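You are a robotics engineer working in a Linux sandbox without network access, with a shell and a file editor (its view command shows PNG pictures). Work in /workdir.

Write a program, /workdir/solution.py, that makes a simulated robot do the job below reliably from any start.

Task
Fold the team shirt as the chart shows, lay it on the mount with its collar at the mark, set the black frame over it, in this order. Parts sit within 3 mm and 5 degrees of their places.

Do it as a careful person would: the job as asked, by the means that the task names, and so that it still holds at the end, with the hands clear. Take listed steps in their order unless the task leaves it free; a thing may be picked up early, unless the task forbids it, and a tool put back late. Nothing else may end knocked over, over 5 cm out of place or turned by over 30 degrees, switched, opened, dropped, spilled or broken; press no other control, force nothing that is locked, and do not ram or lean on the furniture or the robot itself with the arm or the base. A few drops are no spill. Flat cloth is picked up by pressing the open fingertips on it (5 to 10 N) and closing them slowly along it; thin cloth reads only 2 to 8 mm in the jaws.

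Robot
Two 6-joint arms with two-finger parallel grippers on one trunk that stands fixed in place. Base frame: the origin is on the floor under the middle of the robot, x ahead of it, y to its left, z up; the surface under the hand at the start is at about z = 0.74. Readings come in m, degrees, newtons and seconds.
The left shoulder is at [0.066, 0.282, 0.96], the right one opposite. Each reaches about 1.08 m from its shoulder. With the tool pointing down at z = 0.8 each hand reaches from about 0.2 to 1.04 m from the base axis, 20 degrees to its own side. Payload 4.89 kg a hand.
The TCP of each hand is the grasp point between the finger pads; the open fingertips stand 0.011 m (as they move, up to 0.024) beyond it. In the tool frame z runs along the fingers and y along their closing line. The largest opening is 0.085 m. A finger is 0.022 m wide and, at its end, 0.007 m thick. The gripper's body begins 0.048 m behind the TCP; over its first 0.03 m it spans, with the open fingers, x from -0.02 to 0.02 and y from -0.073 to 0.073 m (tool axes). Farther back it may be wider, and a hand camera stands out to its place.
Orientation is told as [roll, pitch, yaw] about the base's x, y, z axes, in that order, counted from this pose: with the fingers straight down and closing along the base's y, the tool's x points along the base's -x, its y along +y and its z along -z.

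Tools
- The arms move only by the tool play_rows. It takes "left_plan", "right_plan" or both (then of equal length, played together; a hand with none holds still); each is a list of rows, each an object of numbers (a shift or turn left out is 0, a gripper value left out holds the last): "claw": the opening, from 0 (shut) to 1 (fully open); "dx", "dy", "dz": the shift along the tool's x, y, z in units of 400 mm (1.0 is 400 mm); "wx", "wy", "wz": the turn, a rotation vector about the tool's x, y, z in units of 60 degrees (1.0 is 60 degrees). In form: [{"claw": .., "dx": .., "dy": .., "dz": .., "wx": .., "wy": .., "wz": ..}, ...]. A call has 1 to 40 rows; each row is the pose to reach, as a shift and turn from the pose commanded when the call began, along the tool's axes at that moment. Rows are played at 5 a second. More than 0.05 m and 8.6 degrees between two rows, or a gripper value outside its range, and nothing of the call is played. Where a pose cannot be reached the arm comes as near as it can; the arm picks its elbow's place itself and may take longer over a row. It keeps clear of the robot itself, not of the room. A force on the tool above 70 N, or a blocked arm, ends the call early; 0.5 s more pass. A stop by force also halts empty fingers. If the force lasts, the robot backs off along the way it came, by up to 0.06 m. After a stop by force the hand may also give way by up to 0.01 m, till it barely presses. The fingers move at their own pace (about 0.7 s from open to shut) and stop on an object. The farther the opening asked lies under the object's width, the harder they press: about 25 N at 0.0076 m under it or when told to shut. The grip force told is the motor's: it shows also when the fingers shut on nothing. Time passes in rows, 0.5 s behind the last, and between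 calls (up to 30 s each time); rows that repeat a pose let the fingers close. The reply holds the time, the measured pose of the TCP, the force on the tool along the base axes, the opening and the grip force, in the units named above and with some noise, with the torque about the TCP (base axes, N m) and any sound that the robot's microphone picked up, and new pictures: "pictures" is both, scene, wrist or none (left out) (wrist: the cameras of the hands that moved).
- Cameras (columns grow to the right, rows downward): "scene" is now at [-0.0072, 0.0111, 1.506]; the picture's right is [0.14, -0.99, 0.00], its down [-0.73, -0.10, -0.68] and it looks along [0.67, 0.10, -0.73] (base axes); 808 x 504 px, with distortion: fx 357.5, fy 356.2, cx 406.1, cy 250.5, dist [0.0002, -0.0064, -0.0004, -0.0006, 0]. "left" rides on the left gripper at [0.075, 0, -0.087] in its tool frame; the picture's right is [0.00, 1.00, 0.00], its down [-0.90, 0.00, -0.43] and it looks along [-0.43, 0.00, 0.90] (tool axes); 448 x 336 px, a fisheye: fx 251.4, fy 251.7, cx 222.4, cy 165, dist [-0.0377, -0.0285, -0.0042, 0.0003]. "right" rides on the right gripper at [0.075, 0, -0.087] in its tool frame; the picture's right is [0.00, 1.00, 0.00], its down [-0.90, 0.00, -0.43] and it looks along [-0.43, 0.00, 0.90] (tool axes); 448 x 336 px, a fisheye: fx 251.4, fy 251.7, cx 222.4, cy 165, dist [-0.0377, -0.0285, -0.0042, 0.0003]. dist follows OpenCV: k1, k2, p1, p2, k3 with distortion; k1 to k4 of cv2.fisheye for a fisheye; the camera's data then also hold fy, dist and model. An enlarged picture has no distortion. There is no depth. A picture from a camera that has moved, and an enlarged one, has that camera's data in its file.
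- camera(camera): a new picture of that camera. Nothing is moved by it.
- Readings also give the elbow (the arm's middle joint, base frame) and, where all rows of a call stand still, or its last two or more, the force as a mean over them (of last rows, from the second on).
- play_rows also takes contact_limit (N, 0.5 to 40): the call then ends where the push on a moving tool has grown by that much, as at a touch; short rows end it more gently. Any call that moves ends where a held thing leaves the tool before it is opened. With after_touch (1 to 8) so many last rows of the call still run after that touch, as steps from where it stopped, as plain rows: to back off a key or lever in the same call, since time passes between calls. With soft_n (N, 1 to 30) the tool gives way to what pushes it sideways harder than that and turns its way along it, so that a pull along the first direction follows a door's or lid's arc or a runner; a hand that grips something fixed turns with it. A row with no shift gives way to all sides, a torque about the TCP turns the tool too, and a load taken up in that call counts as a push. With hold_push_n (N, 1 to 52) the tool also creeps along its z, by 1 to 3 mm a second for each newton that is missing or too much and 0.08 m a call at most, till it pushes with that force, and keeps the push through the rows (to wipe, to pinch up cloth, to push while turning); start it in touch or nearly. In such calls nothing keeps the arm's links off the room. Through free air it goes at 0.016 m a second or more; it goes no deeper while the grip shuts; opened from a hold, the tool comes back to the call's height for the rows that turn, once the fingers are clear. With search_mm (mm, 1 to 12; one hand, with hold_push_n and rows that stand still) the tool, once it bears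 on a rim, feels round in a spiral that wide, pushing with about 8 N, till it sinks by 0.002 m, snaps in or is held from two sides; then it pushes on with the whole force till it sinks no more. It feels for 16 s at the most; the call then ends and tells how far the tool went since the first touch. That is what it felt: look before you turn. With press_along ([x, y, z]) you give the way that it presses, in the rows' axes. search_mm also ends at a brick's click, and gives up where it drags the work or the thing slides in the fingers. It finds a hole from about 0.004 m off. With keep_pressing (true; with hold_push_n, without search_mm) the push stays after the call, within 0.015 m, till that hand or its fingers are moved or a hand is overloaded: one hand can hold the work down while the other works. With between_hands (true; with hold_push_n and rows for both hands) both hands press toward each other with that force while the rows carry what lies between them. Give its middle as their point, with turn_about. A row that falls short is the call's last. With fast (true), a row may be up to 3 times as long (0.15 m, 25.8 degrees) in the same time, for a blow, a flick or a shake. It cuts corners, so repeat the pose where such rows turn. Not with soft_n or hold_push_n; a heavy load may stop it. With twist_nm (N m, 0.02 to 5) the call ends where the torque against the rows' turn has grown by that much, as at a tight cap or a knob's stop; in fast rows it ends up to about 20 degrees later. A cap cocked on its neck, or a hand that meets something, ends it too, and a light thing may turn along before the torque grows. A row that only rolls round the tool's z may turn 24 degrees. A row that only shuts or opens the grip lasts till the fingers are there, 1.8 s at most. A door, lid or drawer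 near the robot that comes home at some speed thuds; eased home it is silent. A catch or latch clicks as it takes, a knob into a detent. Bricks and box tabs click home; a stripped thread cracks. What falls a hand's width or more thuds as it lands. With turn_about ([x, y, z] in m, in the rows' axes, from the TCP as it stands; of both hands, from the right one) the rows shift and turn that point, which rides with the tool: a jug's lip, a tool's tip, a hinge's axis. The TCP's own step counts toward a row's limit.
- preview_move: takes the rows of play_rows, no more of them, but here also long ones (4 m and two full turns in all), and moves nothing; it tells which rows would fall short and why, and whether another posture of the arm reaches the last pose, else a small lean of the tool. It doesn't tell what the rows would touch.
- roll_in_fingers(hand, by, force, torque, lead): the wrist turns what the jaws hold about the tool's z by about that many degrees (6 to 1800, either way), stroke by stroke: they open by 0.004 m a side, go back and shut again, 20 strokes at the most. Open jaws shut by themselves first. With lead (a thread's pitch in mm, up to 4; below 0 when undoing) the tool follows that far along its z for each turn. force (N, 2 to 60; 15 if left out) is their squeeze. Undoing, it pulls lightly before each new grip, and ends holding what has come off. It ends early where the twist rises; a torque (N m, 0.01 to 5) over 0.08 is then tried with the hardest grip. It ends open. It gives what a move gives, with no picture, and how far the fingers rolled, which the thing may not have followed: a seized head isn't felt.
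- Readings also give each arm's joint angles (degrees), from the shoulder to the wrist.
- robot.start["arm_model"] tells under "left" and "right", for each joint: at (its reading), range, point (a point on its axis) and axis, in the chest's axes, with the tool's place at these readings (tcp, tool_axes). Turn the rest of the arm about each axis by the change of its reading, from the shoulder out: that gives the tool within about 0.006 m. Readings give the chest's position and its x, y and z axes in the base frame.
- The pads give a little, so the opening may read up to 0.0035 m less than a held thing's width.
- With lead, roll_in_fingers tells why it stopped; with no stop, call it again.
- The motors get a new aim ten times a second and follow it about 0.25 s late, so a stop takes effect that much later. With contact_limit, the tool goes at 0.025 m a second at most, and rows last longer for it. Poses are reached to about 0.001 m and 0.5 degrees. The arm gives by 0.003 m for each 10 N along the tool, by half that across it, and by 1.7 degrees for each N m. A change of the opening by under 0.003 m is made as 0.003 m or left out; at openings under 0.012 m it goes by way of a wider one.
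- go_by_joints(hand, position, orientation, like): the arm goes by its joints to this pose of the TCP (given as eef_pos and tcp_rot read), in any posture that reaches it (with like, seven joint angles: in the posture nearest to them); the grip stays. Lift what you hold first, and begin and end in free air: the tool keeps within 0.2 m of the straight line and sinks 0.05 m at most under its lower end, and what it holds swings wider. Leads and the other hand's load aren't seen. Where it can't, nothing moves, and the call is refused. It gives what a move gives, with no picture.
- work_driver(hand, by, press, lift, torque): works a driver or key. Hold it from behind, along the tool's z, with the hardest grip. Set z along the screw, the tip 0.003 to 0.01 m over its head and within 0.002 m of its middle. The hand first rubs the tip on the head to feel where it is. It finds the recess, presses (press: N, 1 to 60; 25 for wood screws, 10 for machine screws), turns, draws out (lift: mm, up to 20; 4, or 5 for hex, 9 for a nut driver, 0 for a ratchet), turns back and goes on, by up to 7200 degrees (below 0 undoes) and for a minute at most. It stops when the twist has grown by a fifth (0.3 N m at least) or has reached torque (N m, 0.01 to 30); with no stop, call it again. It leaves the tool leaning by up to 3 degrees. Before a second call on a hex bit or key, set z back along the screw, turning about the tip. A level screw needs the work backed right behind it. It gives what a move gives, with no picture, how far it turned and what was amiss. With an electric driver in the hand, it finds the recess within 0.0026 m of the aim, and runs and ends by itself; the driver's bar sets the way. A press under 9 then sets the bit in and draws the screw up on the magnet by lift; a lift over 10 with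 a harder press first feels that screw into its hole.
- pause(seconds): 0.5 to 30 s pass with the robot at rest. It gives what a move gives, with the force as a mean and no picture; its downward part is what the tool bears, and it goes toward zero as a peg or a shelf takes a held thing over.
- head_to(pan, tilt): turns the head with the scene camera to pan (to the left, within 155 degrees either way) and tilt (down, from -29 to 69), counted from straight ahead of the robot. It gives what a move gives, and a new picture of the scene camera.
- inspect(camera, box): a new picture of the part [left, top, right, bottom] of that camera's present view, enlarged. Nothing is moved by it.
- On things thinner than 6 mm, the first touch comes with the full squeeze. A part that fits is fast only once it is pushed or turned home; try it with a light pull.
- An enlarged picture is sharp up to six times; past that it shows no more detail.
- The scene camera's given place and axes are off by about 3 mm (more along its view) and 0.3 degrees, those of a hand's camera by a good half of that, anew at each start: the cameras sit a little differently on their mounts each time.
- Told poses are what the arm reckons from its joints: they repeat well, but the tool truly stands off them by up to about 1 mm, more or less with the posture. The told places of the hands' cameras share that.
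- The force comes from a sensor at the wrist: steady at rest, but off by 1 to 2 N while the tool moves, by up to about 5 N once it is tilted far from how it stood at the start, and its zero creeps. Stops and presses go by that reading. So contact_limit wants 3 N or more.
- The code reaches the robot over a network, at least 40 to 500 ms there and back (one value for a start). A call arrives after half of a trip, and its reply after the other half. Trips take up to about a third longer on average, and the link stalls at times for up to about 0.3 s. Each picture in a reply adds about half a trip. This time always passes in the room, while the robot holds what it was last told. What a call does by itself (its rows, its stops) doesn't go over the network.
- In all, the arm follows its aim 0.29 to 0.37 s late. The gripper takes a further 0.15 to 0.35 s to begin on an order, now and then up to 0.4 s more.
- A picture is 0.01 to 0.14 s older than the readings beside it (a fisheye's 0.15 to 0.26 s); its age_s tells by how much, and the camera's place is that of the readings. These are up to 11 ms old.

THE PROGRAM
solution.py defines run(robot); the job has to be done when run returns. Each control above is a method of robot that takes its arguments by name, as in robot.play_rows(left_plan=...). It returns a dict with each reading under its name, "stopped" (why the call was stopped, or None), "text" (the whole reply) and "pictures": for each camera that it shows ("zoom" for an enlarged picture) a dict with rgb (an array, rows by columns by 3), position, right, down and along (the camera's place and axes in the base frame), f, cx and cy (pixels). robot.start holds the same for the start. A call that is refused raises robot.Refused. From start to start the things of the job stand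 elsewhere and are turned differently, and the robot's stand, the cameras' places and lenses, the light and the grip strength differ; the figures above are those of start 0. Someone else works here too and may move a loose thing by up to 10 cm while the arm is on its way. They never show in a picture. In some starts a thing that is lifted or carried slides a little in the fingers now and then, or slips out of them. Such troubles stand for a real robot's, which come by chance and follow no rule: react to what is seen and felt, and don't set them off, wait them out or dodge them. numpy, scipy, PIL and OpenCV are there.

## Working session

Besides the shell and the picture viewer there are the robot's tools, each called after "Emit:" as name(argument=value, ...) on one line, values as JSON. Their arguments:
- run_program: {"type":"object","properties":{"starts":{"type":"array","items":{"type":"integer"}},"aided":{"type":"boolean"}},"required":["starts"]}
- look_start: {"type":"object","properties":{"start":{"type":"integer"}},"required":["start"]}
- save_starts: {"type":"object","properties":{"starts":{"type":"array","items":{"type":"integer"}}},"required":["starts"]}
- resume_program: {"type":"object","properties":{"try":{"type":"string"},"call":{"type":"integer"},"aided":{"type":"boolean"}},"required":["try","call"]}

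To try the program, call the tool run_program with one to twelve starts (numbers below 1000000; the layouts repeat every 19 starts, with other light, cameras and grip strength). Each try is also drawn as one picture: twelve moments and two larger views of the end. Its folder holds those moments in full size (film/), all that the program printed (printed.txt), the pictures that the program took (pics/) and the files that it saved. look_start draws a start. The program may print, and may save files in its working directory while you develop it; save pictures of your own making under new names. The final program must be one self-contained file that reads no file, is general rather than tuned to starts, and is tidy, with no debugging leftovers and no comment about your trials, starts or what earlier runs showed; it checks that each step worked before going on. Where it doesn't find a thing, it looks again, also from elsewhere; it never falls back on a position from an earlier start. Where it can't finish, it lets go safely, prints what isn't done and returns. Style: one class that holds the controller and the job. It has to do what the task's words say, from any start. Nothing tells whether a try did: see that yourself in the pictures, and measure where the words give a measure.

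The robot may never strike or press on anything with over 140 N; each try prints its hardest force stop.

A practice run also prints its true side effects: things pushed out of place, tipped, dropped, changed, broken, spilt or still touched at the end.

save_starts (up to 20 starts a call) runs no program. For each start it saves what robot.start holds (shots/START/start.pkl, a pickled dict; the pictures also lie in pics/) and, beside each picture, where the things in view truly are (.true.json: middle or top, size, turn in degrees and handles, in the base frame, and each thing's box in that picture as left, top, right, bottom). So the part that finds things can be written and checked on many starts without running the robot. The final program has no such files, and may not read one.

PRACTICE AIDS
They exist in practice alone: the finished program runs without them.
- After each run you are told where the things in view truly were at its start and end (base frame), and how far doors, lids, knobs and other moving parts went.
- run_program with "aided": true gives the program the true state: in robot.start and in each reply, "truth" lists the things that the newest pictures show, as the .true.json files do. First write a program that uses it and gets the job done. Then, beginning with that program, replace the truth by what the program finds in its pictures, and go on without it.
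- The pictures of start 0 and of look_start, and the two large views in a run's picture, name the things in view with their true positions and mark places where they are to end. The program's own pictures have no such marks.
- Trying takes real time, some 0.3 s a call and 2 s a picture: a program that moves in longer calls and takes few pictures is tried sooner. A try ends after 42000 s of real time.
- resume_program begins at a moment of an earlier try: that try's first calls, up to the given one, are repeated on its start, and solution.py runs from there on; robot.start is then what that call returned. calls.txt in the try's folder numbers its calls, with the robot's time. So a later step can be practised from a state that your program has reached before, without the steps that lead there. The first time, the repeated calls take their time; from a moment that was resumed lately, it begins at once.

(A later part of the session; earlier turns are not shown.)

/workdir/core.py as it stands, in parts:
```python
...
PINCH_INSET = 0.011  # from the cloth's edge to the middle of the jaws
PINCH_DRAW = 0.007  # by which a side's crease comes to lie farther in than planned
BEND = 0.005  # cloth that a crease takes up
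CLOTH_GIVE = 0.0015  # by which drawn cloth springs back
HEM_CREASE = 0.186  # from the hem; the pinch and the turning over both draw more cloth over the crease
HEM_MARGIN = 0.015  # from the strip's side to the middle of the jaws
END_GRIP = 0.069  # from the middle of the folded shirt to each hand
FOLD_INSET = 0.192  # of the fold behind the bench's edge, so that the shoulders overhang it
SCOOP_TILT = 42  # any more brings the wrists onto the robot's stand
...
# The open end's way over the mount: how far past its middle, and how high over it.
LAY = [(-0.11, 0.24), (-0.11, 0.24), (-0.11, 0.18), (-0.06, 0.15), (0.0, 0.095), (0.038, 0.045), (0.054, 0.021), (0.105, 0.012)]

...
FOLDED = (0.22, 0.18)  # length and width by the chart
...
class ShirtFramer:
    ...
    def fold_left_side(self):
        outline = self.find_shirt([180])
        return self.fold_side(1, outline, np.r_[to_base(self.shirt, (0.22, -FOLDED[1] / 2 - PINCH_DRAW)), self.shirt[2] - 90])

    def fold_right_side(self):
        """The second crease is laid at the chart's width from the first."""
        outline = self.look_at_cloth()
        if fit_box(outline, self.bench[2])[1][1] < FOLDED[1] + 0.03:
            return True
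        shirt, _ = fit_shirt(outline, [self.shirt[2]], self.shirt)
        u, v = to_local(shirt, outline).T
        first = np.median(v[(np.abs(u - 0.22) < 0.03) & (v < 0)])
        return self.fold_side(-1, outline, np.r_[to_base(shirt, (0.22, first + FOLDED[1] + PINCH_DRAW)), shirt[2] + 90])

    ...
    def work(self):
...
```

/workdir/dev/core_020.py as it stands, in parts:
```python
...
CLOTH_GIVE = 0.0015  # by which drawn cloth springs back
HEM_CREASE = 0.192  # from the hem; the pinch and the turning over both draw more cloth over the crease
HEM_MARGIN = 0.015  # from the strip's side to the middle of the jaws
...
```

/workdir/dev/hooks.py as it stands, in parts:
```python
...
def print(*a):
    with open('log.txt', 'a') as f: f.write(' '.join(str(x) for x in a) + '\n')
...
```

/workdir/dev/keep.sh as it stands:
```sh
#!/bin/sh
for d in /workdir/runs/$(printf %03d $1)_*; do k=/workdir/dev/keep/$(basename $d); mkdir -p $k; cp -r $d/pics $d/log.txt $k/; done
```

Emit:
run_program(starts=[828,830,819,847,848,845,870,873,862,875,891,884], aided=true)

```text
start 828: the program ran to its end; ended at 753 s after 275 calls; force stops 0; side effects: none; picture: runs/021_start828/film.png
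truly, at the start (base frame, m): red team shirt middle [0.834, -0.197, 0.742], its own corners (two of the hem, then the upper outer ends) [[0.61, -0.02, 0.742], [0.595, -0.352, 0.742], [0.937, -0.454, 0.743], [0.96, 0.05, 0.743]], the middle of its top edge [1.037, -0.206, 0.742], 100% lying open; black box frame middle [0.825, 0.265, 0.78], turned 164.0 degrees; shirt mount middle [0.738, -0.62, 0.748], turned -96.0 degrees
truly, at the end (base frame, m): red team shirt middle [0.73, -0.616, 0.769], its own corners (two of the hem, then the upper outer ends) [[0.826, -0.599, 0.765], [0.816, -0.663, 0.765], [0.761, -0.565, 0.765], [0.735, -0.659, 0.771]], the middle of its top edge [0.836, -0.619, 0.758], 25% lying open; black box frame middle [0.738, -0.619, 0.788], turned -96.0 degrees
truly, parts that move: white mailer left inner wall turns from 90 (shut) to 0 (open) degrees: -0 at the start, -0 to -0 on the way, -0 at the end

start 830: the program ran to its end; ended at 607 s after 241 calls; force stops 0; side effects: none; picture: runs/021_start830/film.png
truly, at the start (base frame, m): red team shirt middle [0.692, -0.099, 0.742], its own corners (two of the hem, then the upper outer ends) [[0.446, 0.047, 0.742], [0.475, -0.285, 0.742], [0.828, -0.341, 0.743], [0.784, 0.162, 0.743]], the middle of its top edge [0.894, -0.081, 0.742], 100% lying open; black box frame middle [0.656, 0.374, 0.78], turned 154.0 degrees; shirt mount middle [0.652, -0.531, 0.748], turned -88.0 degrees
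truly, at the end (base frame, m): red team shirt middle [0.637, -0.531, 0.77], its own corners (two of the hem, then the upper outer ends) [[0.726, -0.492, 0.765], [0.726, -0.565, 0.766], [0.655, -0.473, 0.766], [0.652, -0.567, 0.77]], the middle of its top edge [0.741, -0.521, 0.76], 24% lying open; black box frame middle [0.652, -0.53, 0.788], turned -87.0 degrees; shirt mount middle [0.651, -0.53, 0.748], turned -87.0 degrees; brass clip middle [0.647, 0.699, 0.763], turned -88.0 degrees
truly, parts that move: white mailer left inner wall turns from 90 (shut) to 0 (open) degrees: -0 at the start, -0 to -0 on the way, -0 at the end; white mailer left wall top turns from 90 (shut) to 0 (open) degrees: -0 at the start, -0 to -0 on the way, -0 at the end; white mailer left outer wall turns from 90 (shut) to 0 (open) degrees: 0 at the start, 0 to 0 on the way, 0 at the end; white mailer left back ear turns from 90 (shut) to 0 (open) degrees: 0 at the start, 0 to 0 on the way, 0 at the end; white mailer left lid wing turns from 90 (shut) to 0 (open) degrees: 0 at the start, 0 to 0 on the way, 0 at the end; white mailer left front ear turns from 90 (shut) to 0 (open) degrees: 0 at the start, 0 to 0 on the way, 0 at the end

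start 819: the program ran to its end; ended at 700 s after 276 calls; force stops 0; side effects: none; picture: runs/021_start819/film.png
truly, at the start (base frame, m): red team shirt middle [0.766, -0.05, 0.742], its own corners (two of the hem, then the upper outer ends) [[0.526, 0.104, 0.742], [0.544, -0.229, 0.742], [0.895, -0.296, 0.743], [0.867, 0.208, 0.743]], the middle of its top edge [0.969, -0.039, 0.742], 100% lying open; black box frame middle [0.699, 0.374, 0.78], turned 94.0 degrees; shirt mount middle [0.713, -0.481, 0.748], turned -90.0 degrees
truly, at the end (base frame, m): red team shirt middle [0.694, -0.477, 0.769], its own corners (two of the hem, then the upper outer ends) [[0.798, -0.453, 0.768], [0.797, -0.517, 0.766], [0.711, -0.421, 0.766], [0.695, -0.519, 0.77]], the middle of its top edge [0.795, -0.474, 0.768], 25% lying open; black box frame middle [0.709, -0.479, 0.788], turned 89.0 degrees; shirt mount middle [0.708, -0.478, 0.748], turned -91.0 degrees
truly, parts that move: white mailer left inner wall turns from 90 (shut) to 0 (open) degrees: -0 at the start, -0 to -0 on the way, -0 at the end; white mailer left wall top turns from 90 (shut) to 0 (open) degrees: -0 at the start, -0 to -0 on the way, -0 at the end; white mailer left outer wall turns from 90 (shut) to 0 (open) degrees: 0 at the start, 0 to 0 on the way, 0 at the end; white mailer left back ear turns from 90 (shut) to 0 (open) degrees: 0 at the start, 0 to 0 on the way, 0 at the end; white mailer left lid wing turns from 90 (shut) to 0 (open) degrees: 0 at the start, 0 to 0 on the way, 0 at the end

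start 847: the program ran to its end; ended at 762 s after 306 calls; force stops 0; side effects: none; picture: runs/021_start847/film.png
truly, at the start (base frame, m): red team shirt middle [0.834, -0.197, 0.742], its own corners (two of the hem, then the upper outer ends) [[0.61, -0.02, 0.742], [0.595, -0.352, 0.742], [0.937, -0.454, 0.743], [0.96, 0.05, 0.743]], the middle of its top edge [1.037, -0.206, 0.742], 100% lying open; black box frame middle [0.825, 0.265, 0.78], turned 164.0 degrees; shirt mount middle [0.738, -0.62, 0.748], turned -96.0 degrees
truly, at the end (base frame, m): red team shirt middle [0.715, -0.615, 0.768], its own corners (two of the hem, then the upper outer ends) [[0.796, -0.585, 0.763], [0.793, -0.649, 0.765], [0.749, -0.554, 0.766], [0.721, -0.645, 0.769]], the middle of its top edge [0.833, -0.628, 0.759], 27% lying open; black box frame middle [0.733, -0.62, 0.788], turned -96.0 degrees
truly, parts that move: white mailer left inner wall turns from 90 (shut) to 0 (open) degrees: -0 at the start, -0 to -0 on the way, -0 at the end

start 848: the program ran to its end; ended at 629 s after 248 calls; force stops 0; side effects: none; picture: runs/021_start848/film.png
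truly, at the start (base frame, m): red team shirt middle [0.823, -0.032, 0.742], its own corners (two of the hem, then the upper outer ends) [[0.573, 0.108, 0.742], [0.611, -0.223, 0.742], [0.965, -0.269, 0.743], [0.908, 0.232, 0.743]], the middle of its top edge [1.024, -0.009, 0.742], 100% lying open; black box frame middle [0.821, 0.475, 0.78], turned -50.0 degrees; shirt mount middle [0.808, -0.428, 0.748], turned -87.0 degrees
truly, at the end (base frame, m): red team shirt middle [0.794, -0.425, 0.768], its own corners (two of the hem, then the upper outer ends) [[0.879, -0.401, 0.767], [0.878, -0.449, 0.767], [0.815, -0.36, 0.766], [0.814, -0.45, 0.766]], the middle of its top edge [0.903, -0.409, 0.758], 27% lying open; black box frame middle [0.805, -0.428, 0.788], turned 93.0 degrees
truly, parts that move: white mailer left inner wall turns from 90 (shut) to 0 (open) degrees: -0 at the start, -0 to -0 on the way, -0 at the end; white mailer left wall top turns from 90 (shut) to 0 (open) degrees: -0 at the start, -0 to -0 on the way, -0 at the end; white mailer left outer wall turns from 90 (shut) to 0 (open) degrees: 0 at the start, 0 to 0 on the way, 0 at the end; white mailer left back ear turns from 90 (shut) to 0 (open) degrees: 0 at the start, 0 to 0 on the way, 0 at the end; white mailer left front ear turns from 90 (shut) to 0 (open) degrees: 0 at the start, 0 to 0 on the way, 0 at the end; white mailer left lid wing turns from 90 (shut) to 0 (open) degrees: 0 at the start, 0 to 0 on the way, 0 at the end

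start 845: the program ran to its end; ended at 615 s after 240 calls; force stops 0; side effects: none; picture: runs/021_start845/film.png
truly, at the start (base frame, m): red team shirt middle [0.755, 0.017, 0.742], its own corners (two of the hem, then the upper outer ends) [[0.525, 0.185, 0.742], [0.522, -0.148, 0.742], [0.868, -0.236, 0.743], [0.872, 0.268, 0.743]], the middle of its top edge [0.958, 0.015, 0.742], 100% lying open; black box frame middle [0.72, 0.491, 0.78], turned 34.0 degrees; shirt mount middle [0.675, -0.409, 0.748], turned -93.0 degrees; shirt chart middle [1.034, -0.359, 0.873], turned -91.0 degrees
truly, at the end (base frame, m): red team shirt middle [0.662, -0.403, 0.769], its own corners (two of the hem, then the upper outer ends) [[0.764, -0.39, 0.772], [0.75, -0.46, 0.764], [0.69, -0.354, 0.765], [0.659, -0.45, 0.77]], the middle of its top edge [0.765, -0.414, 0.76], 26% lying open; black box frame middle [0.673, -0.407, 0.788], turned 86.0 degrees; shirt mount middle [0.672, -0.406, 0.748], turned -94.0 degrees
truly, parts that move: white mailer left inner wall turns from 90 (shut) to 0 (open) degrees: -0 at the start, -0 to -0 on the way, -0 at the end; white mailer left wall top turns from 90 (shut) to 0 (open) degrees: -0 at the start, -0 to -0 on the way, -0 at the end; white mailer left outer wall turns from 90 (shut) to 0 (open) degrees: 0 at the start, 0 to 0 on the way, 0 at the end; white mailer left back ear turns from 90 (shut) to 0 (open) degrees: 0 at the start, 0 to 0 on the way, 0 at the end; white mailer left lid wing turns from 90 (shut) to 0 (open) degrees: 0 at the start, 0 to 0 on the way, 0 at the end

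start 870: the program ran to its end; ended at 655 s after 263 calls; force stops 0; side effects: none; picture: runs/021_start870/film.png
truly, at the start (base frame, m): red team shirt middle [0.83, 0.134, 0.742], its own corners (two of the hem, then the upper outer ends) [[0.573, 0.259, 0.742], [0.63, -0.07, 0.742], [0.986, -0.096, 0.743], [0.9, 0.402, 0.743]], the middle of its top edge [1.03, 0.168, 0.742], 100% lying open; black box frame middle [0.694, 0.605, 0.78], turned -160.0 degrees; shirt mount middle [0.826, -0.3, 0.748], turned -83.0 degrees
truly, at the end (base frame, m): red team shirt middle [0.817, -0.297, 0.768], its own corners (two of the hem, then the upper outer ends) [[0.9, -0.274, 0.77], [0.898, -0.335, 0.774], [0.841, -0.242, 0.766], [0.84, -0.336, 0.768]], the middle of its top edge [0.916, -0.274, 0.762], 26% lying open; black box frame middle [0.826, -0.298, 0.788], turned -83.0 degrees
truly, parts that move: white mailer left inner wall turns from 90 (shut) to 0 (open) degrees: -0 at the start, -0 to -0 on the way, -0 at the end; white mailer left wall top turns from 90 (shut) to 0 (open) degrees: -0 at the start, -0 to -0 on the way, -0 at the end; white mailer left outer wall turns from 90 (shut) to 0 (open) degrees: 0 at the start, 0 to 0 on the way, 0 at the end; white mailer left back ear turns from 90 (shut) to 0 (open) degrees: 0 at the start, 0 to 0 on the way, 0 at the end; white mailer left front ear turns from 90 (shut) to 0 (open) degrees: 0 at the start, 0 to 0 on the way, 0 at the end; white mailer left lid wing turns from 90 (shut) to 0 (open) degrees: 0 at the start, 0 to 0 on the way, 0 at the end

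start 873: the program ran to its end; ended at 653 s after 248 calls; force stops 0; side effects: none; picture: runs/021_start873/film.png
truly, at the start (base frame, m): red team shirt middle [0.748, -0.091, 0.742], its own corners (two of the hem, then the upper outer ends) [[0.512, 0.071, 0.742], [0.52, -0.262, 0.742], [0.868, -0.34, 0.743], [0.856, 0.164, 0.743]], the middle of its top edge [0.95, -0.086, 0.742], 100% lying open; black box frame middle [0.662, 0.394, 0.78], turned -14.0 degrees; shirt mount middle [0.741, -0.499, 0.748], turned -88.0 degrees
truly, at the end (base frame, m): red team shirt middle [0.726, -0.498, 0.768], its own corners (two of the hem, then the upper outer ends) [[0.805, -0.468, 0.764], [0.818, -0.522, 0.767], [0.755, -0.434, 0.769], [0.741, -0.518, 0.769]], the middle of its top edge [0.84, -0.499, 0.758], 26% lying open; black box frame middle [0.738, -0.498, 0.788], turned 92.0 degrees
truly, parts that move: white mailer left inner wall turns from 90 (shut) to 0 (open) degrees: -0 at the start, -0 to -0 on the way, -0 at the end; white mailer left wall top turns from 90 (shut) to 0 (open) degrees: -0 at the start, -0 to -0 on the way, -0 at the end; white mailer left outer wall turns from 90 (shut) to 0 (open) degrees: 0 at the start, 0 to 0 on the way, 0 at the end; white mailer left lid wing turns from 90 (shut) to 0 (open) degrees: 0 at the start, 0 to 0 on the way, 0 at the end

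start 862: the program ran to its end; ended at 623 s after 245 calls; force stops 0; side effects: none; picture: runs/021_start862/film.png
truly, at the start (base frame, m): red team shirt middle [0.725, 0.11, 0.742], its own corners (two of the hem, then the upper outer ends) [[0.469, 0.236, 0.742], [0.525, -0.093, 0.742], [0.881, -0.119, 0.743], [0.796, 0.379, 0.743]], the middle of its top edge [0.925, 0.145, 0.742], 100% lying open; black box frame middle [0.605, 0.569, 0.78], turned -118.0 degrees; shirt mount middle [0.722, -0.323, 0.748], turned -83.0 degrees
truly, at the end (base frame, m): red team shirt middle [0.71, -0.321, 0.768], its own corners (two of the hem, then the upper outer ends) [[0.808, -0.288, 0.767], [0.807, -0.337, 0.771], [0.719, -0.265, 0.764], [0.722, -0.352, 0.773]], the middle of its top edge [0.816, -0.297, 0.764], 26% lying open; black box frame middle [0.722, -0.322, 0.788], turned -83.0 degrees
truly, parts that move: white mailer left inner wall turns from 90 (shut) to 0 (open) degrees: -0 at the start, -0 to -0 on the way, -0 at the end; white mailer left wall top turns from 90 (shut) to 0 (open) degrees: -0 at the start, -0 to -0 on the way, -0 at the end; white mailer left outer wall turns from 90 (shut) to 0 (open) degrees: 0 at the start, 0 to 0 on the way, 0 at the end; white mailer left back ear turns from 90 (shut) to 0 (open) degrees: 0 at the start, 0 to 0 on the way, 0 at the end; white mailer left front ear turns from 90 (shut) to 0 (open) degrees: 0 at the start, 0 to 0 on the way, 0 at the end; white mailer left lid wing turns from 90 (shut) to 0 (open) degrees: 0 at the start, 0 to 0 on the way, 0 at the end

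start 875: the program ran to its end; ended at 667 s after 245 calls; force stops 0; side effects: none; picture: runs/021_start875/film.png
truly, at the start (base frame, m): red team shirt middle [0.781, -0.074, 0.742], its own corners (two of the hem, then the upper outer ends) [[0.557, 0.103, 0.742], [0.542, -0.23, 0.742], [0.885, -0.331, 0.743], [0.907, 0.173, 0.743]], the middle of its top edge [0.983, -0.083, 0.742], 100% lying open; black box frame middle [0.775, 0.411, 0.78], turned -169.0 degrees; shirt mount middle [0.686, -0.497, 0.748], turned -95.0 degrees
truly, at the end (base frame, m): red team shirt middle [0.673, -0.495, 0.769], its own corners (two of the hem, then the upper outer ends) [[0.764, -0.474, 0.767], [0.765, -0.541, 0.765], [0.697, -0.43, 0.765], [0.677, -0.552, 0.769]], the middle of its top edge [0.781, -0.503, 0.762], 25% lying open; black box frame middle [0.682, -0.497, 0.788], turned -96.0 degrees; shirt mount middle [0.681, -0.496, 0.748], turned -96.0 degrees
truly, parts that move: white mailer left inner wall turns from 90 (shut) to 0 (open) degrees: -0 at the start, -0 to -0 on the way, -0 at the end; white mailer left wall top turns from 90 (shut) to 0 (open) degrees: -0 at the start, -0 to -0 on the way, -0 at the end; white mailer left outer wall turns from 90 (shut) to 0 (open) degrees: 0 at the start, 0 to 0 on the way, 0 at the end; white mailer left back ear turns from 90 (shut) to 0 (open) degrees: 0 at the start, 0 to 0 on the way, 0 at the end; white mailer left front ear turns from 90 (shut) to 0 (open) degrees: 0 at the start, 0 to 0 on the way, 0 at the end

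start 891: the program ran to its end; ended at 676 s after 247 calls; force stops 0; side effects: none; picture: runs/021_start891/film.png
truly, at the start (base frame, m): red team shirt middle [0.718, -0.051, 0.742], its own corners (two of the hem, then the upper outer ends) [[0.496, 0.128, 0.742], [0.478, -0.204, 0.742], [0.818, -0.309, 0.743], [0.846, 0.195, 0.743]], the middle of its top edge [0.92, -0.062, 0.742], 100% lying open; black box frame middle [0.773, 0.47, 0.78], turned 101.0 degrees; shirt mount middle [0.655, -0.44, 0.748], turned -96.0 degrees; shirt chart middle [1.002, -0.402, 0.873], turned -94.0 degrees
truly, at the end (base frame, m): red team shirt middle [0.64, -0.435, 0.768], its own corners (two of the hem, then the upper outer ends) [[0.737, -0.428, 0.765], [0.732, -0.473, 0.765], [0.66, -0.386, 0.765], [0.639, -0.48, 0.772]], the middle of its top edge [0.738, -0.447, 0.762], 26% lying open; black box frame middle [0.651, -0.438, 0.788], turned 84.0 degrees; shirt mount middle [0.651, -0.437, 0.748], turned -96.0 degrees
truly, parts that move: white mailer left inner wall turns from 90 (shut) to 0 (open) degrees: -0 at the start, -0 to -0 on the way, -0 at the end; white mailer left back ear turns from 90 (shut) to 0 (open) degrees: 0 at the start, 0 to 0 on the way, 0 at the end; white mailer left lid wing turns from 90 (shut) to 0 (open) degrees: 0 at the start, 0 to 0 on the way, 0 at the end

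start 884: the program ran to its end; ended at 613 s after 240 calls; force stops 0; side effects: none; picture: runs/021_start884/film.png
truly, at the start (base frame, m): red team shirt middle [0.701, 0.08, 0.742], its own corners (two of the hem, then the upper outer ends) [[0.45, 0.216, 0.742], [0.491, -0.114, 0.742], [0.845, -0.157, 0.743], [0.783, 0.344, 0.743]], the middle of its top edge [0.902, 0.104, 0.742], 100% lying open; black box frame middle [0.649, 0.493, 0.78], turned -89.0 degrees; shirt mount middle [0.726, -0.349, 0.748], turned -83.0 degrees
truly, at the end (base frame, m): red team shirt middle [0.705, -0.352, 0.768], its own corners (two of the hem, then the upper outer ends) [[0.806, -0.325, 0.771], [0.797, -0.376, 0.768], [0.71, -0.303, 0.765], [0.718, -0.384, 0.774]], the middle of its top edge [0.812, -0.332, 0.77], 25% lying open; black box frame middle [0.719, -0.351, 0.788], turned -84.0 degrees
truly, parts that move: white mailer left inner wall turns from 90 (shut) to 0 (open) degrees: -0 at the start, -0 to -0 on the way, -0 at the end; white mailer left wall top turns from 90 (shut) to 0 (open) degrees: -0 at the start, -0 to -0 on the way, -0 at the end; white mailer left outer wall turns from 90 (shut) to 0 (open) degrees: 0 at the start, 0 to 0 on the way, 0 at the end; white mailer left back ear turns from 90 (shut) to 0 (open) degrees: 0 at the start, 0 to 0 on the way, 0 at the end; white mailer left front ear turns from 90 (shut) to 0 (open) degrees: 0 at the start, 0 to 0 on the way, 0 at the end; white mailer left lid wing turns from 90 (shut) to 0 (open) degrees: 0 at the start, 0 to 0 on the way, 0 at the end
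```

```bash
cd /workdir && dev/keep.sh 21; cat > dev/sum2.sh <<'E'
#!/bin/sh
for d in /workdir/dev/keep/$(printf %03d $1)_*; do s=${d##*start}
echo "$s L$(( s % 19 )) $(grep NOTE $d/log.txt | head -1 | cut -c6-) | $(grep -E 'grip<scoop' $d/log.txt | grep -o ' w[0-9][0-9.]*' | sed 's/w0.00//' | tr -d '\n') | $(grep PACKET $d/log.txt | head -1 | sed 's/\].*\[.*LAID.*/]/' | cut -c8-) $(grep PACKET $d/log.txt | head -1 | awk -F']' '{print $2}' | cut -d'[' -f1) > $(grep PACKET $d/log.txt | tail -1 | cut -c8-)" | sed 's/0\.\([0-9][0-9][0-9]\)[0-9]/.\1/g; s/  */ /g'
grep -e Trying -e 'No hold' -e Stopped -e Error -e 'meet the' $d/log.txt | cut -c1-150 | uniq; done
E
chmod +x dev/sum2.sh; dev/sum2.sh 21; python3 dev/t_strip.py 21 | sed 's/\. / /g; s/\.\]/]/g; s/  */ /g'; python3 dev/sv.py 021 6 packet,laid
```

```text
819 L2 inset 0.198 | 65 76 | [0.004 .001] -0.4 > [-.000 -.000] -0.2 [.208 .188] LAID [-.012 -.001] [.088 .002] 0.792 hem [.091 .090]
Trying again: the hands missed the frame's walls.
828 L11 inset 0.198 | 44 41 7 63 | [.012 .000] -5.0 > [-.000 .000] -0.1 [0.207 .188] LAID [-.011 .000] [.094 .007] 0.789 hem [.083 .080]
830 L13 inset 0.198 | 67 64 | [-.003 -.001] 1.5 > [-.000 -.000] -0.2 [.197 .185] LAID [-.013 -.001] [.089 .002] 0.795 hem [.076 .072]
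845 L9 inset 0.19 | 84 65 | [.003 0.005 ] -3.7 > [-.001 .001] -1.4 [.205 .193] LAID [-0.011 .000] [ .092 -.002] 0.792 hem [.089 .081]
847 L11 inset 0.19 | 76 76 | [ .020 -.001] -1.1 > [-.001 .000] 0.3 [0.228 .194] LAID [-0.015 -.000] [ .102 -.000] 0.787 hem [.062 .065]
848 L12 inset 0.19 | 84 67 | [.020 .003] -3.1 > [-.001 -.000] 0.1 [.216 .190] LAID [-.010 .003] [0.098 .014] 0.791 hem [.076 .071]
862 L7 inset 0.198 | 68 4 73 73 | [.016 .002] -2.1 > [-.000 .001] -0.2 [.216 0.184 ] LAID [-.012 .001] [.095 .011] 0.785 hem [.090 .082]
870 L15 inset 0.198 | 79 41 w.010 48 89 84 | [.035 .005] -8.1 > [-.000 -.000] 0.0 [.210 .185] LAID [-.006 .000] [.092 0.011 ] 0.795 hem [.077 0.067 ]
873 L18 inset 0.198 | 48 4 6 72 | [.016 .001] -0.6 > [ .000 -.000] -0.2 [.215 0.185 ] LAID [-.011 .000] [ .101 -.004] 0.79 hem [.067 .078]
875 L1 inset 0.19 | 46 77 73 77 | [ .023 -.003] 7.5 > [ .000 -.000] -0.3 [.210 .181] LAID [-.008 -0. ] [.099 .003] 0.79 hem [.078 .087]
884 L10 inset 0.19 | 8 69 | [.014 .001] -2.0 > [-.001 .000] 0.1 [.219 .186] LAID [-0.012 -.000] [.096 .007] 0.789 hem [.091 .075]
891 L17 inset 0.19 | 68 73 | [ .008 -.000] -0.5 > [.000 .000] -0.3 [.216 .185] LAID [-0.011 -.000] [ .087 -.001] 0.789 hem [.084 .085]
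819 L [90 89 88 86 87 87] R [89 89 88 87 86 85] neck v 5 | bench neck 219 v 8 z 2 hem [209 207]
828 L [87 87 88 86 88 90] R [89 90 89 89 88 88] neck v 7 | bench neck 220 v 5 z -12 hem [194 189]
830 L [89 89 89 86 87 85] R [91 89 87 86 85 84] neck v 8 | bench neck 231 v 5 z 2 hem [195 193]
845 L [90 90 90 87 87 84] R [90 89 88 86 85 84] neck v 5 | bench neck 223 v 2 z 2 hem [205 195]
847 L [87 92 89 86 85 83] R [92 90 87 86 84 84] neck v -1 | bench neck 219 v -4 z -27 hem [176 189]
848 L [86 88 89 86 86 86] R [89 89 87 87 86 86] neck v -2 | bench neck 228 v 2 z -14 hem [186 189]
862 L [88 89 88 86 87 86] R [89 89 88 87 86 85] neck v 3 | bench neck 224 v 7 z 2 hem [199 195]
870 L [84 87 87 87 89 89] R [85 87 87 89 88 89] neck v 6 | bench neck 217 v 9 z -25 hem [187 187]
873 L [88 89 88 85 85 84] R [89 88 86 85 84 83] neck v -1 | bench neck 235 v 2 z 2 hem [180 193]
875 L [87 89 88 85 84 83] R [90 87 85 83 81 80] neck v -3 | bench neck 232 v 1 z 2 hem [188 199]
884 L [89 91 89 86 87 86] R [92 90 89 87 85 84] neck v 6 | bench neck 226 v 8 z 2 hem [198 190]
891 L [86 89 90 87 87 87] R [89 88 87 86 86 85] neck v 4 | bench neck 222 v -3 z 2 hem [198 205]
[88 89 89 86 86 86 89 89 87 87 85 85 3] [2 1 1 1 1 2 2 1 1 1 2 2 4]
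```

View /tmp/m.png

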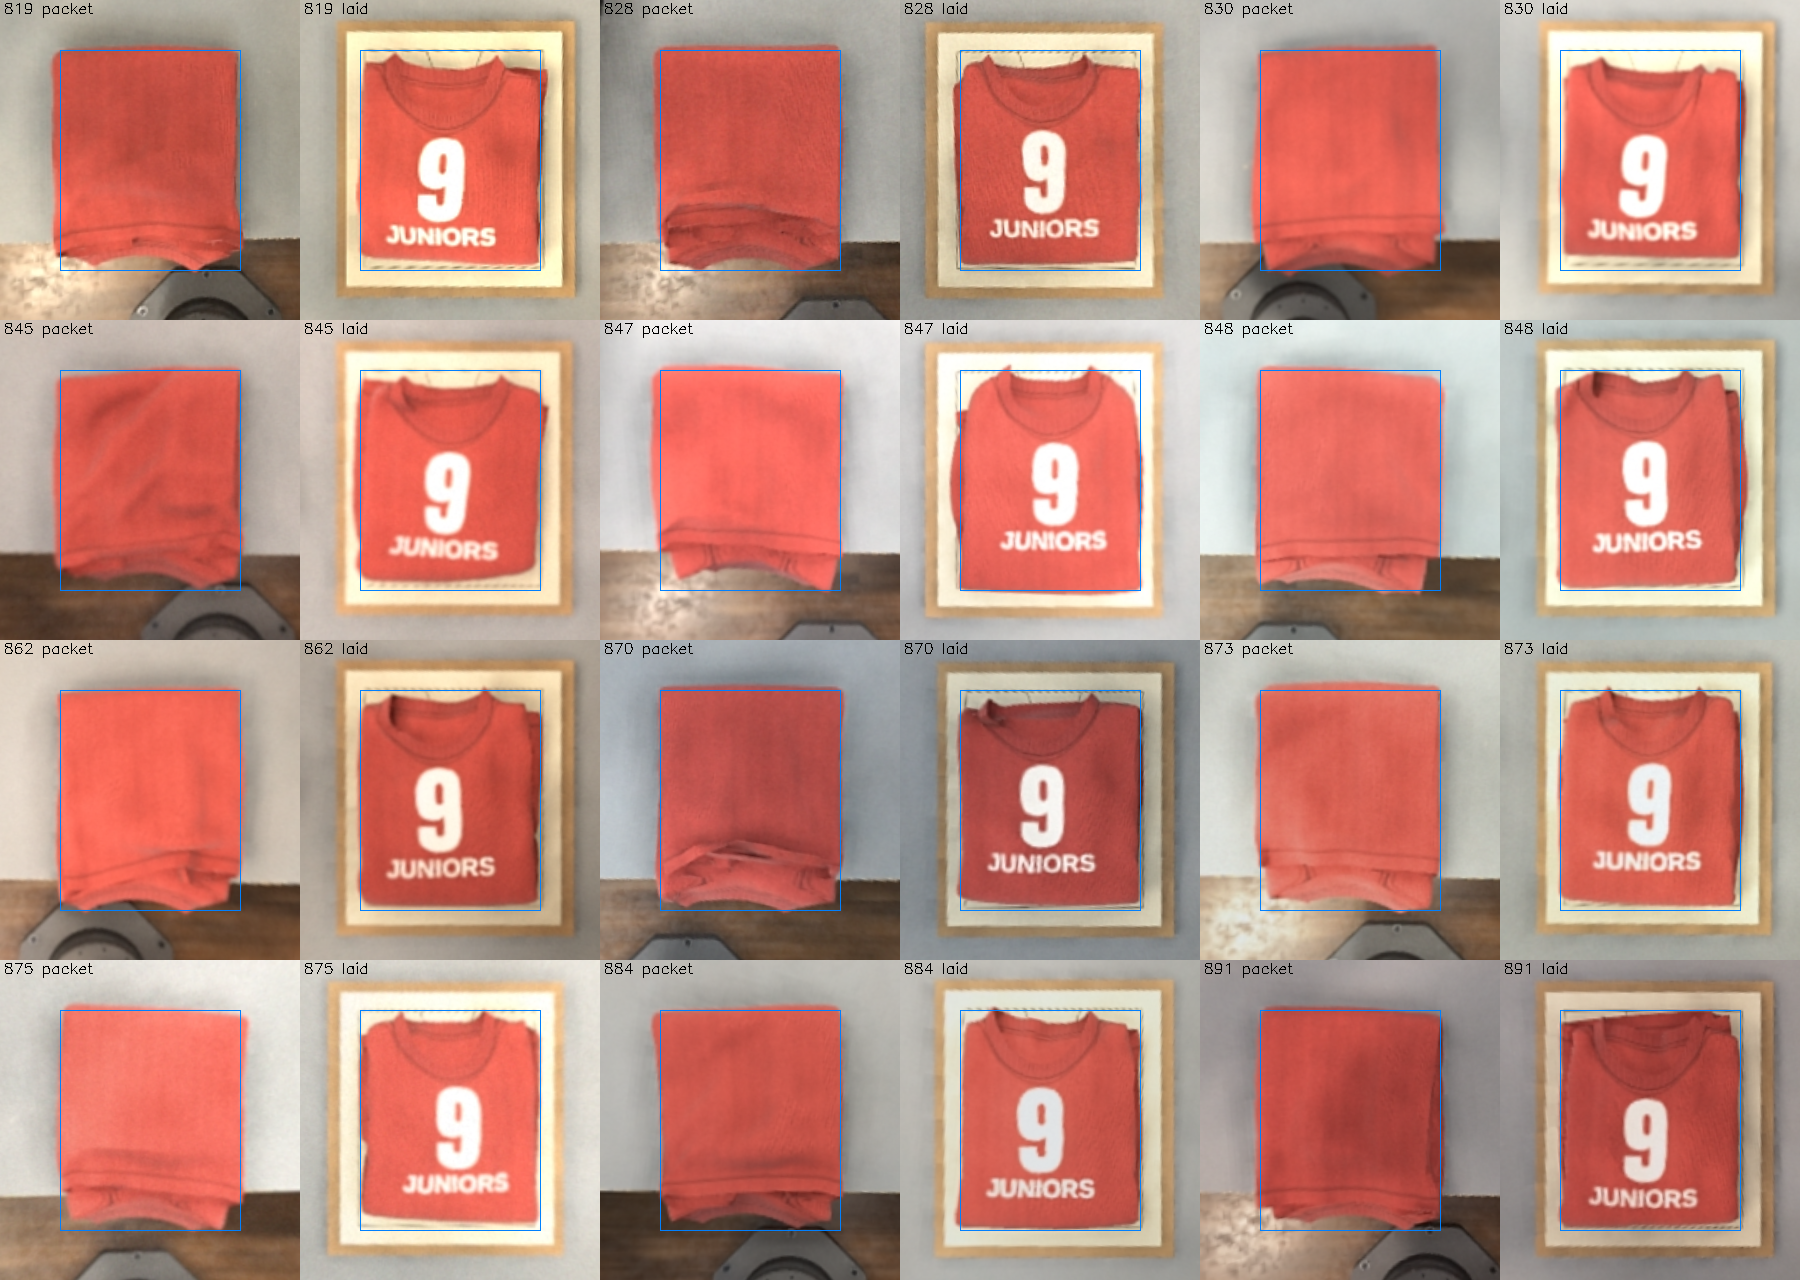

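```bash
cd /workdir && python3 - <<'E'
s=open('core.py').read()
def rep(a,b):
    global s
    assert s.count(a)==1,a
    s=s.replace(a,b)
rep('HEM_CREASE = 0.186','HEM_CREASE = 0.19')
rep('FOLD_INSET = 0.192','FOLD_INSET = 0.19')
rep('''PINCH_DRAW = 0.007  # by which a side's crease comes to lie farther in than planned
''','''FIRST_CREASE = 0.097  # from the shirt's middle; the pinch draws it some 7 mm farther in
SECOND_CREASE = 0.183  # from the first, and likewise
''')
rep('(0.22, -FOLDED[1] / 2 - PINCH_DRAW)','(0.22, -FIRST_CREASE)')
rep('(0.22, first + FOLDED[1] + PINCH_DRAW))','(0.22, first + SECOND_CREASE))')
rep('''LAY = [(-0.11, 0.24), (-0.11, 0.24), (-0.11, 0.18), (-0.06, 0.15), (0.0, 0.095), (0.038, 0.045), (0.054, 0.021), (0.105, 0.012)]''',
'''LAY = [(-0.21, 0.24), (-0.21, 0.24), (-0.21, 0.18), (-0.08, 0.15), (-0.01, 0.105), (0.035, 0.048), (0.052, 0.021), (0.105, 0.012)]''')
open('core.py','w').write(s)
E
cat > dev/x12.py <<'E'
def dev(robot):
    if VAR % 2: LAY[:6] = [(-0.25, 0.24), (-0.25, 0.24), (-0.25, 0.125), (-0.08, 0.11), (-0.01, 0.075), (0.035, 0.04)]
    print('NOTE', 'AB'[VAR % 2])
    J = ShirtFramer
    _carry = J.carry
    def carry(j, paths, **o):
        if o.get('step') != .035: return _carry(j, paths, **o)
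        for a, b in ((0, 6), (6, 7), (7, 8), (8, 99)):
            _carry(j, {h: p[a:b] for h, p in paths.items()}, pictures='wrist', **o)
    J.carry = carry
    J(robot).work()
E
./mk x12; PRE='S.LAY[:3]=[(-.25,.24),(-.25,.24),(-.25,.125)]' python3 dev/fake.py 3 11 13 15 2>&1 | cut -c1-200; cp core.py dev/core_022.py; python3 -c "
for v,ls in ((47,(11,13,2)),(48,(13,12,9)),(49,(15,5,6)),(50,(16,4,11))): print([19*v+l for l in ls])"
```

```text
3 ; 418.7 ; [0,0] [0,0] [0,0] [0,0] slide0.00 push[-0.03  0.18] lay[0,0] drag carry[0,0] drag
11 ; 485.8 ; drag [-8,0] [0,-20] [0,-4] slide0.14 [0,0] slide0.14 push[-0.04  0.38] lay[-8,0] drag carry[0,0] drag
13 ; 425.3 ; [0,0] [-8,0] [0,0] [0,0] slide0.12 push[-0.03  0.3 ] lay[0,0] drag carry[0,0] drag
15 ; 452.0 ; [0,0] [-4,0] [0,-32] slide-0.13 [0,0] slide-0.06 push[-0.02  0.11] lay[-8,0] drag carry[0,0] drag
[904, 906, 895]
[925, 924, 921]
[946, 936, 937]
[966, 954, 961]
```

```bash
cd /workdir && ls dev && cat dev/x12.py
```

```text
core_011.py
core_012.py
core_014.py
core_016.py
core_017.py
core_019.py
core_020.py
core_021.py
core_022.py
e1.py
e2.py
e3.py
fake.py
hooks.py
keep
keep.sh
lay.pkl
lay.py
lib.py
mont.py
ov.py
st.sh
sum.sh
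sum2.sh
sv.py
t_body.py
t_box.py
t_box2.py
t_col.py
t_edge.py
t_edge2.py
t_hem.py
t_lay.py
t_neck.py
t_open.py
t_plan.py
t_plan2.py
t_shirt.py
t_strip.py
tr.py
vis.py
x1.py
x10.py
x11.py
x12.py
x2.py
x3.py
x4.py
x5.py
x6.py
x7.py
x8.py
x9.py
def dev(robot):
    if VAR % 2: LAY[:6] = [(-0.25, 0.24), (-0.25, 0.24), (-0.25, 0.125), (-0.08, 0.11), (-0.01, 0.075), (0.035, 0.04)]
    print('NOTE', 'AB'[VAR % 2])
    J = ShirtFramer
    _carry = J.carry
    def carry(j, paths, **o):
        if o.get('step') != .035: return _carry(j, paths, **o)
        for a, b in ((0, 6), (6, 7), (7, 8), (8, 99)):
            _carry(j, {h: p[a:b] for h, p in paths.items()}, pictures='wrist', **o)
    J.carry = carry
    J(robot).work()
```

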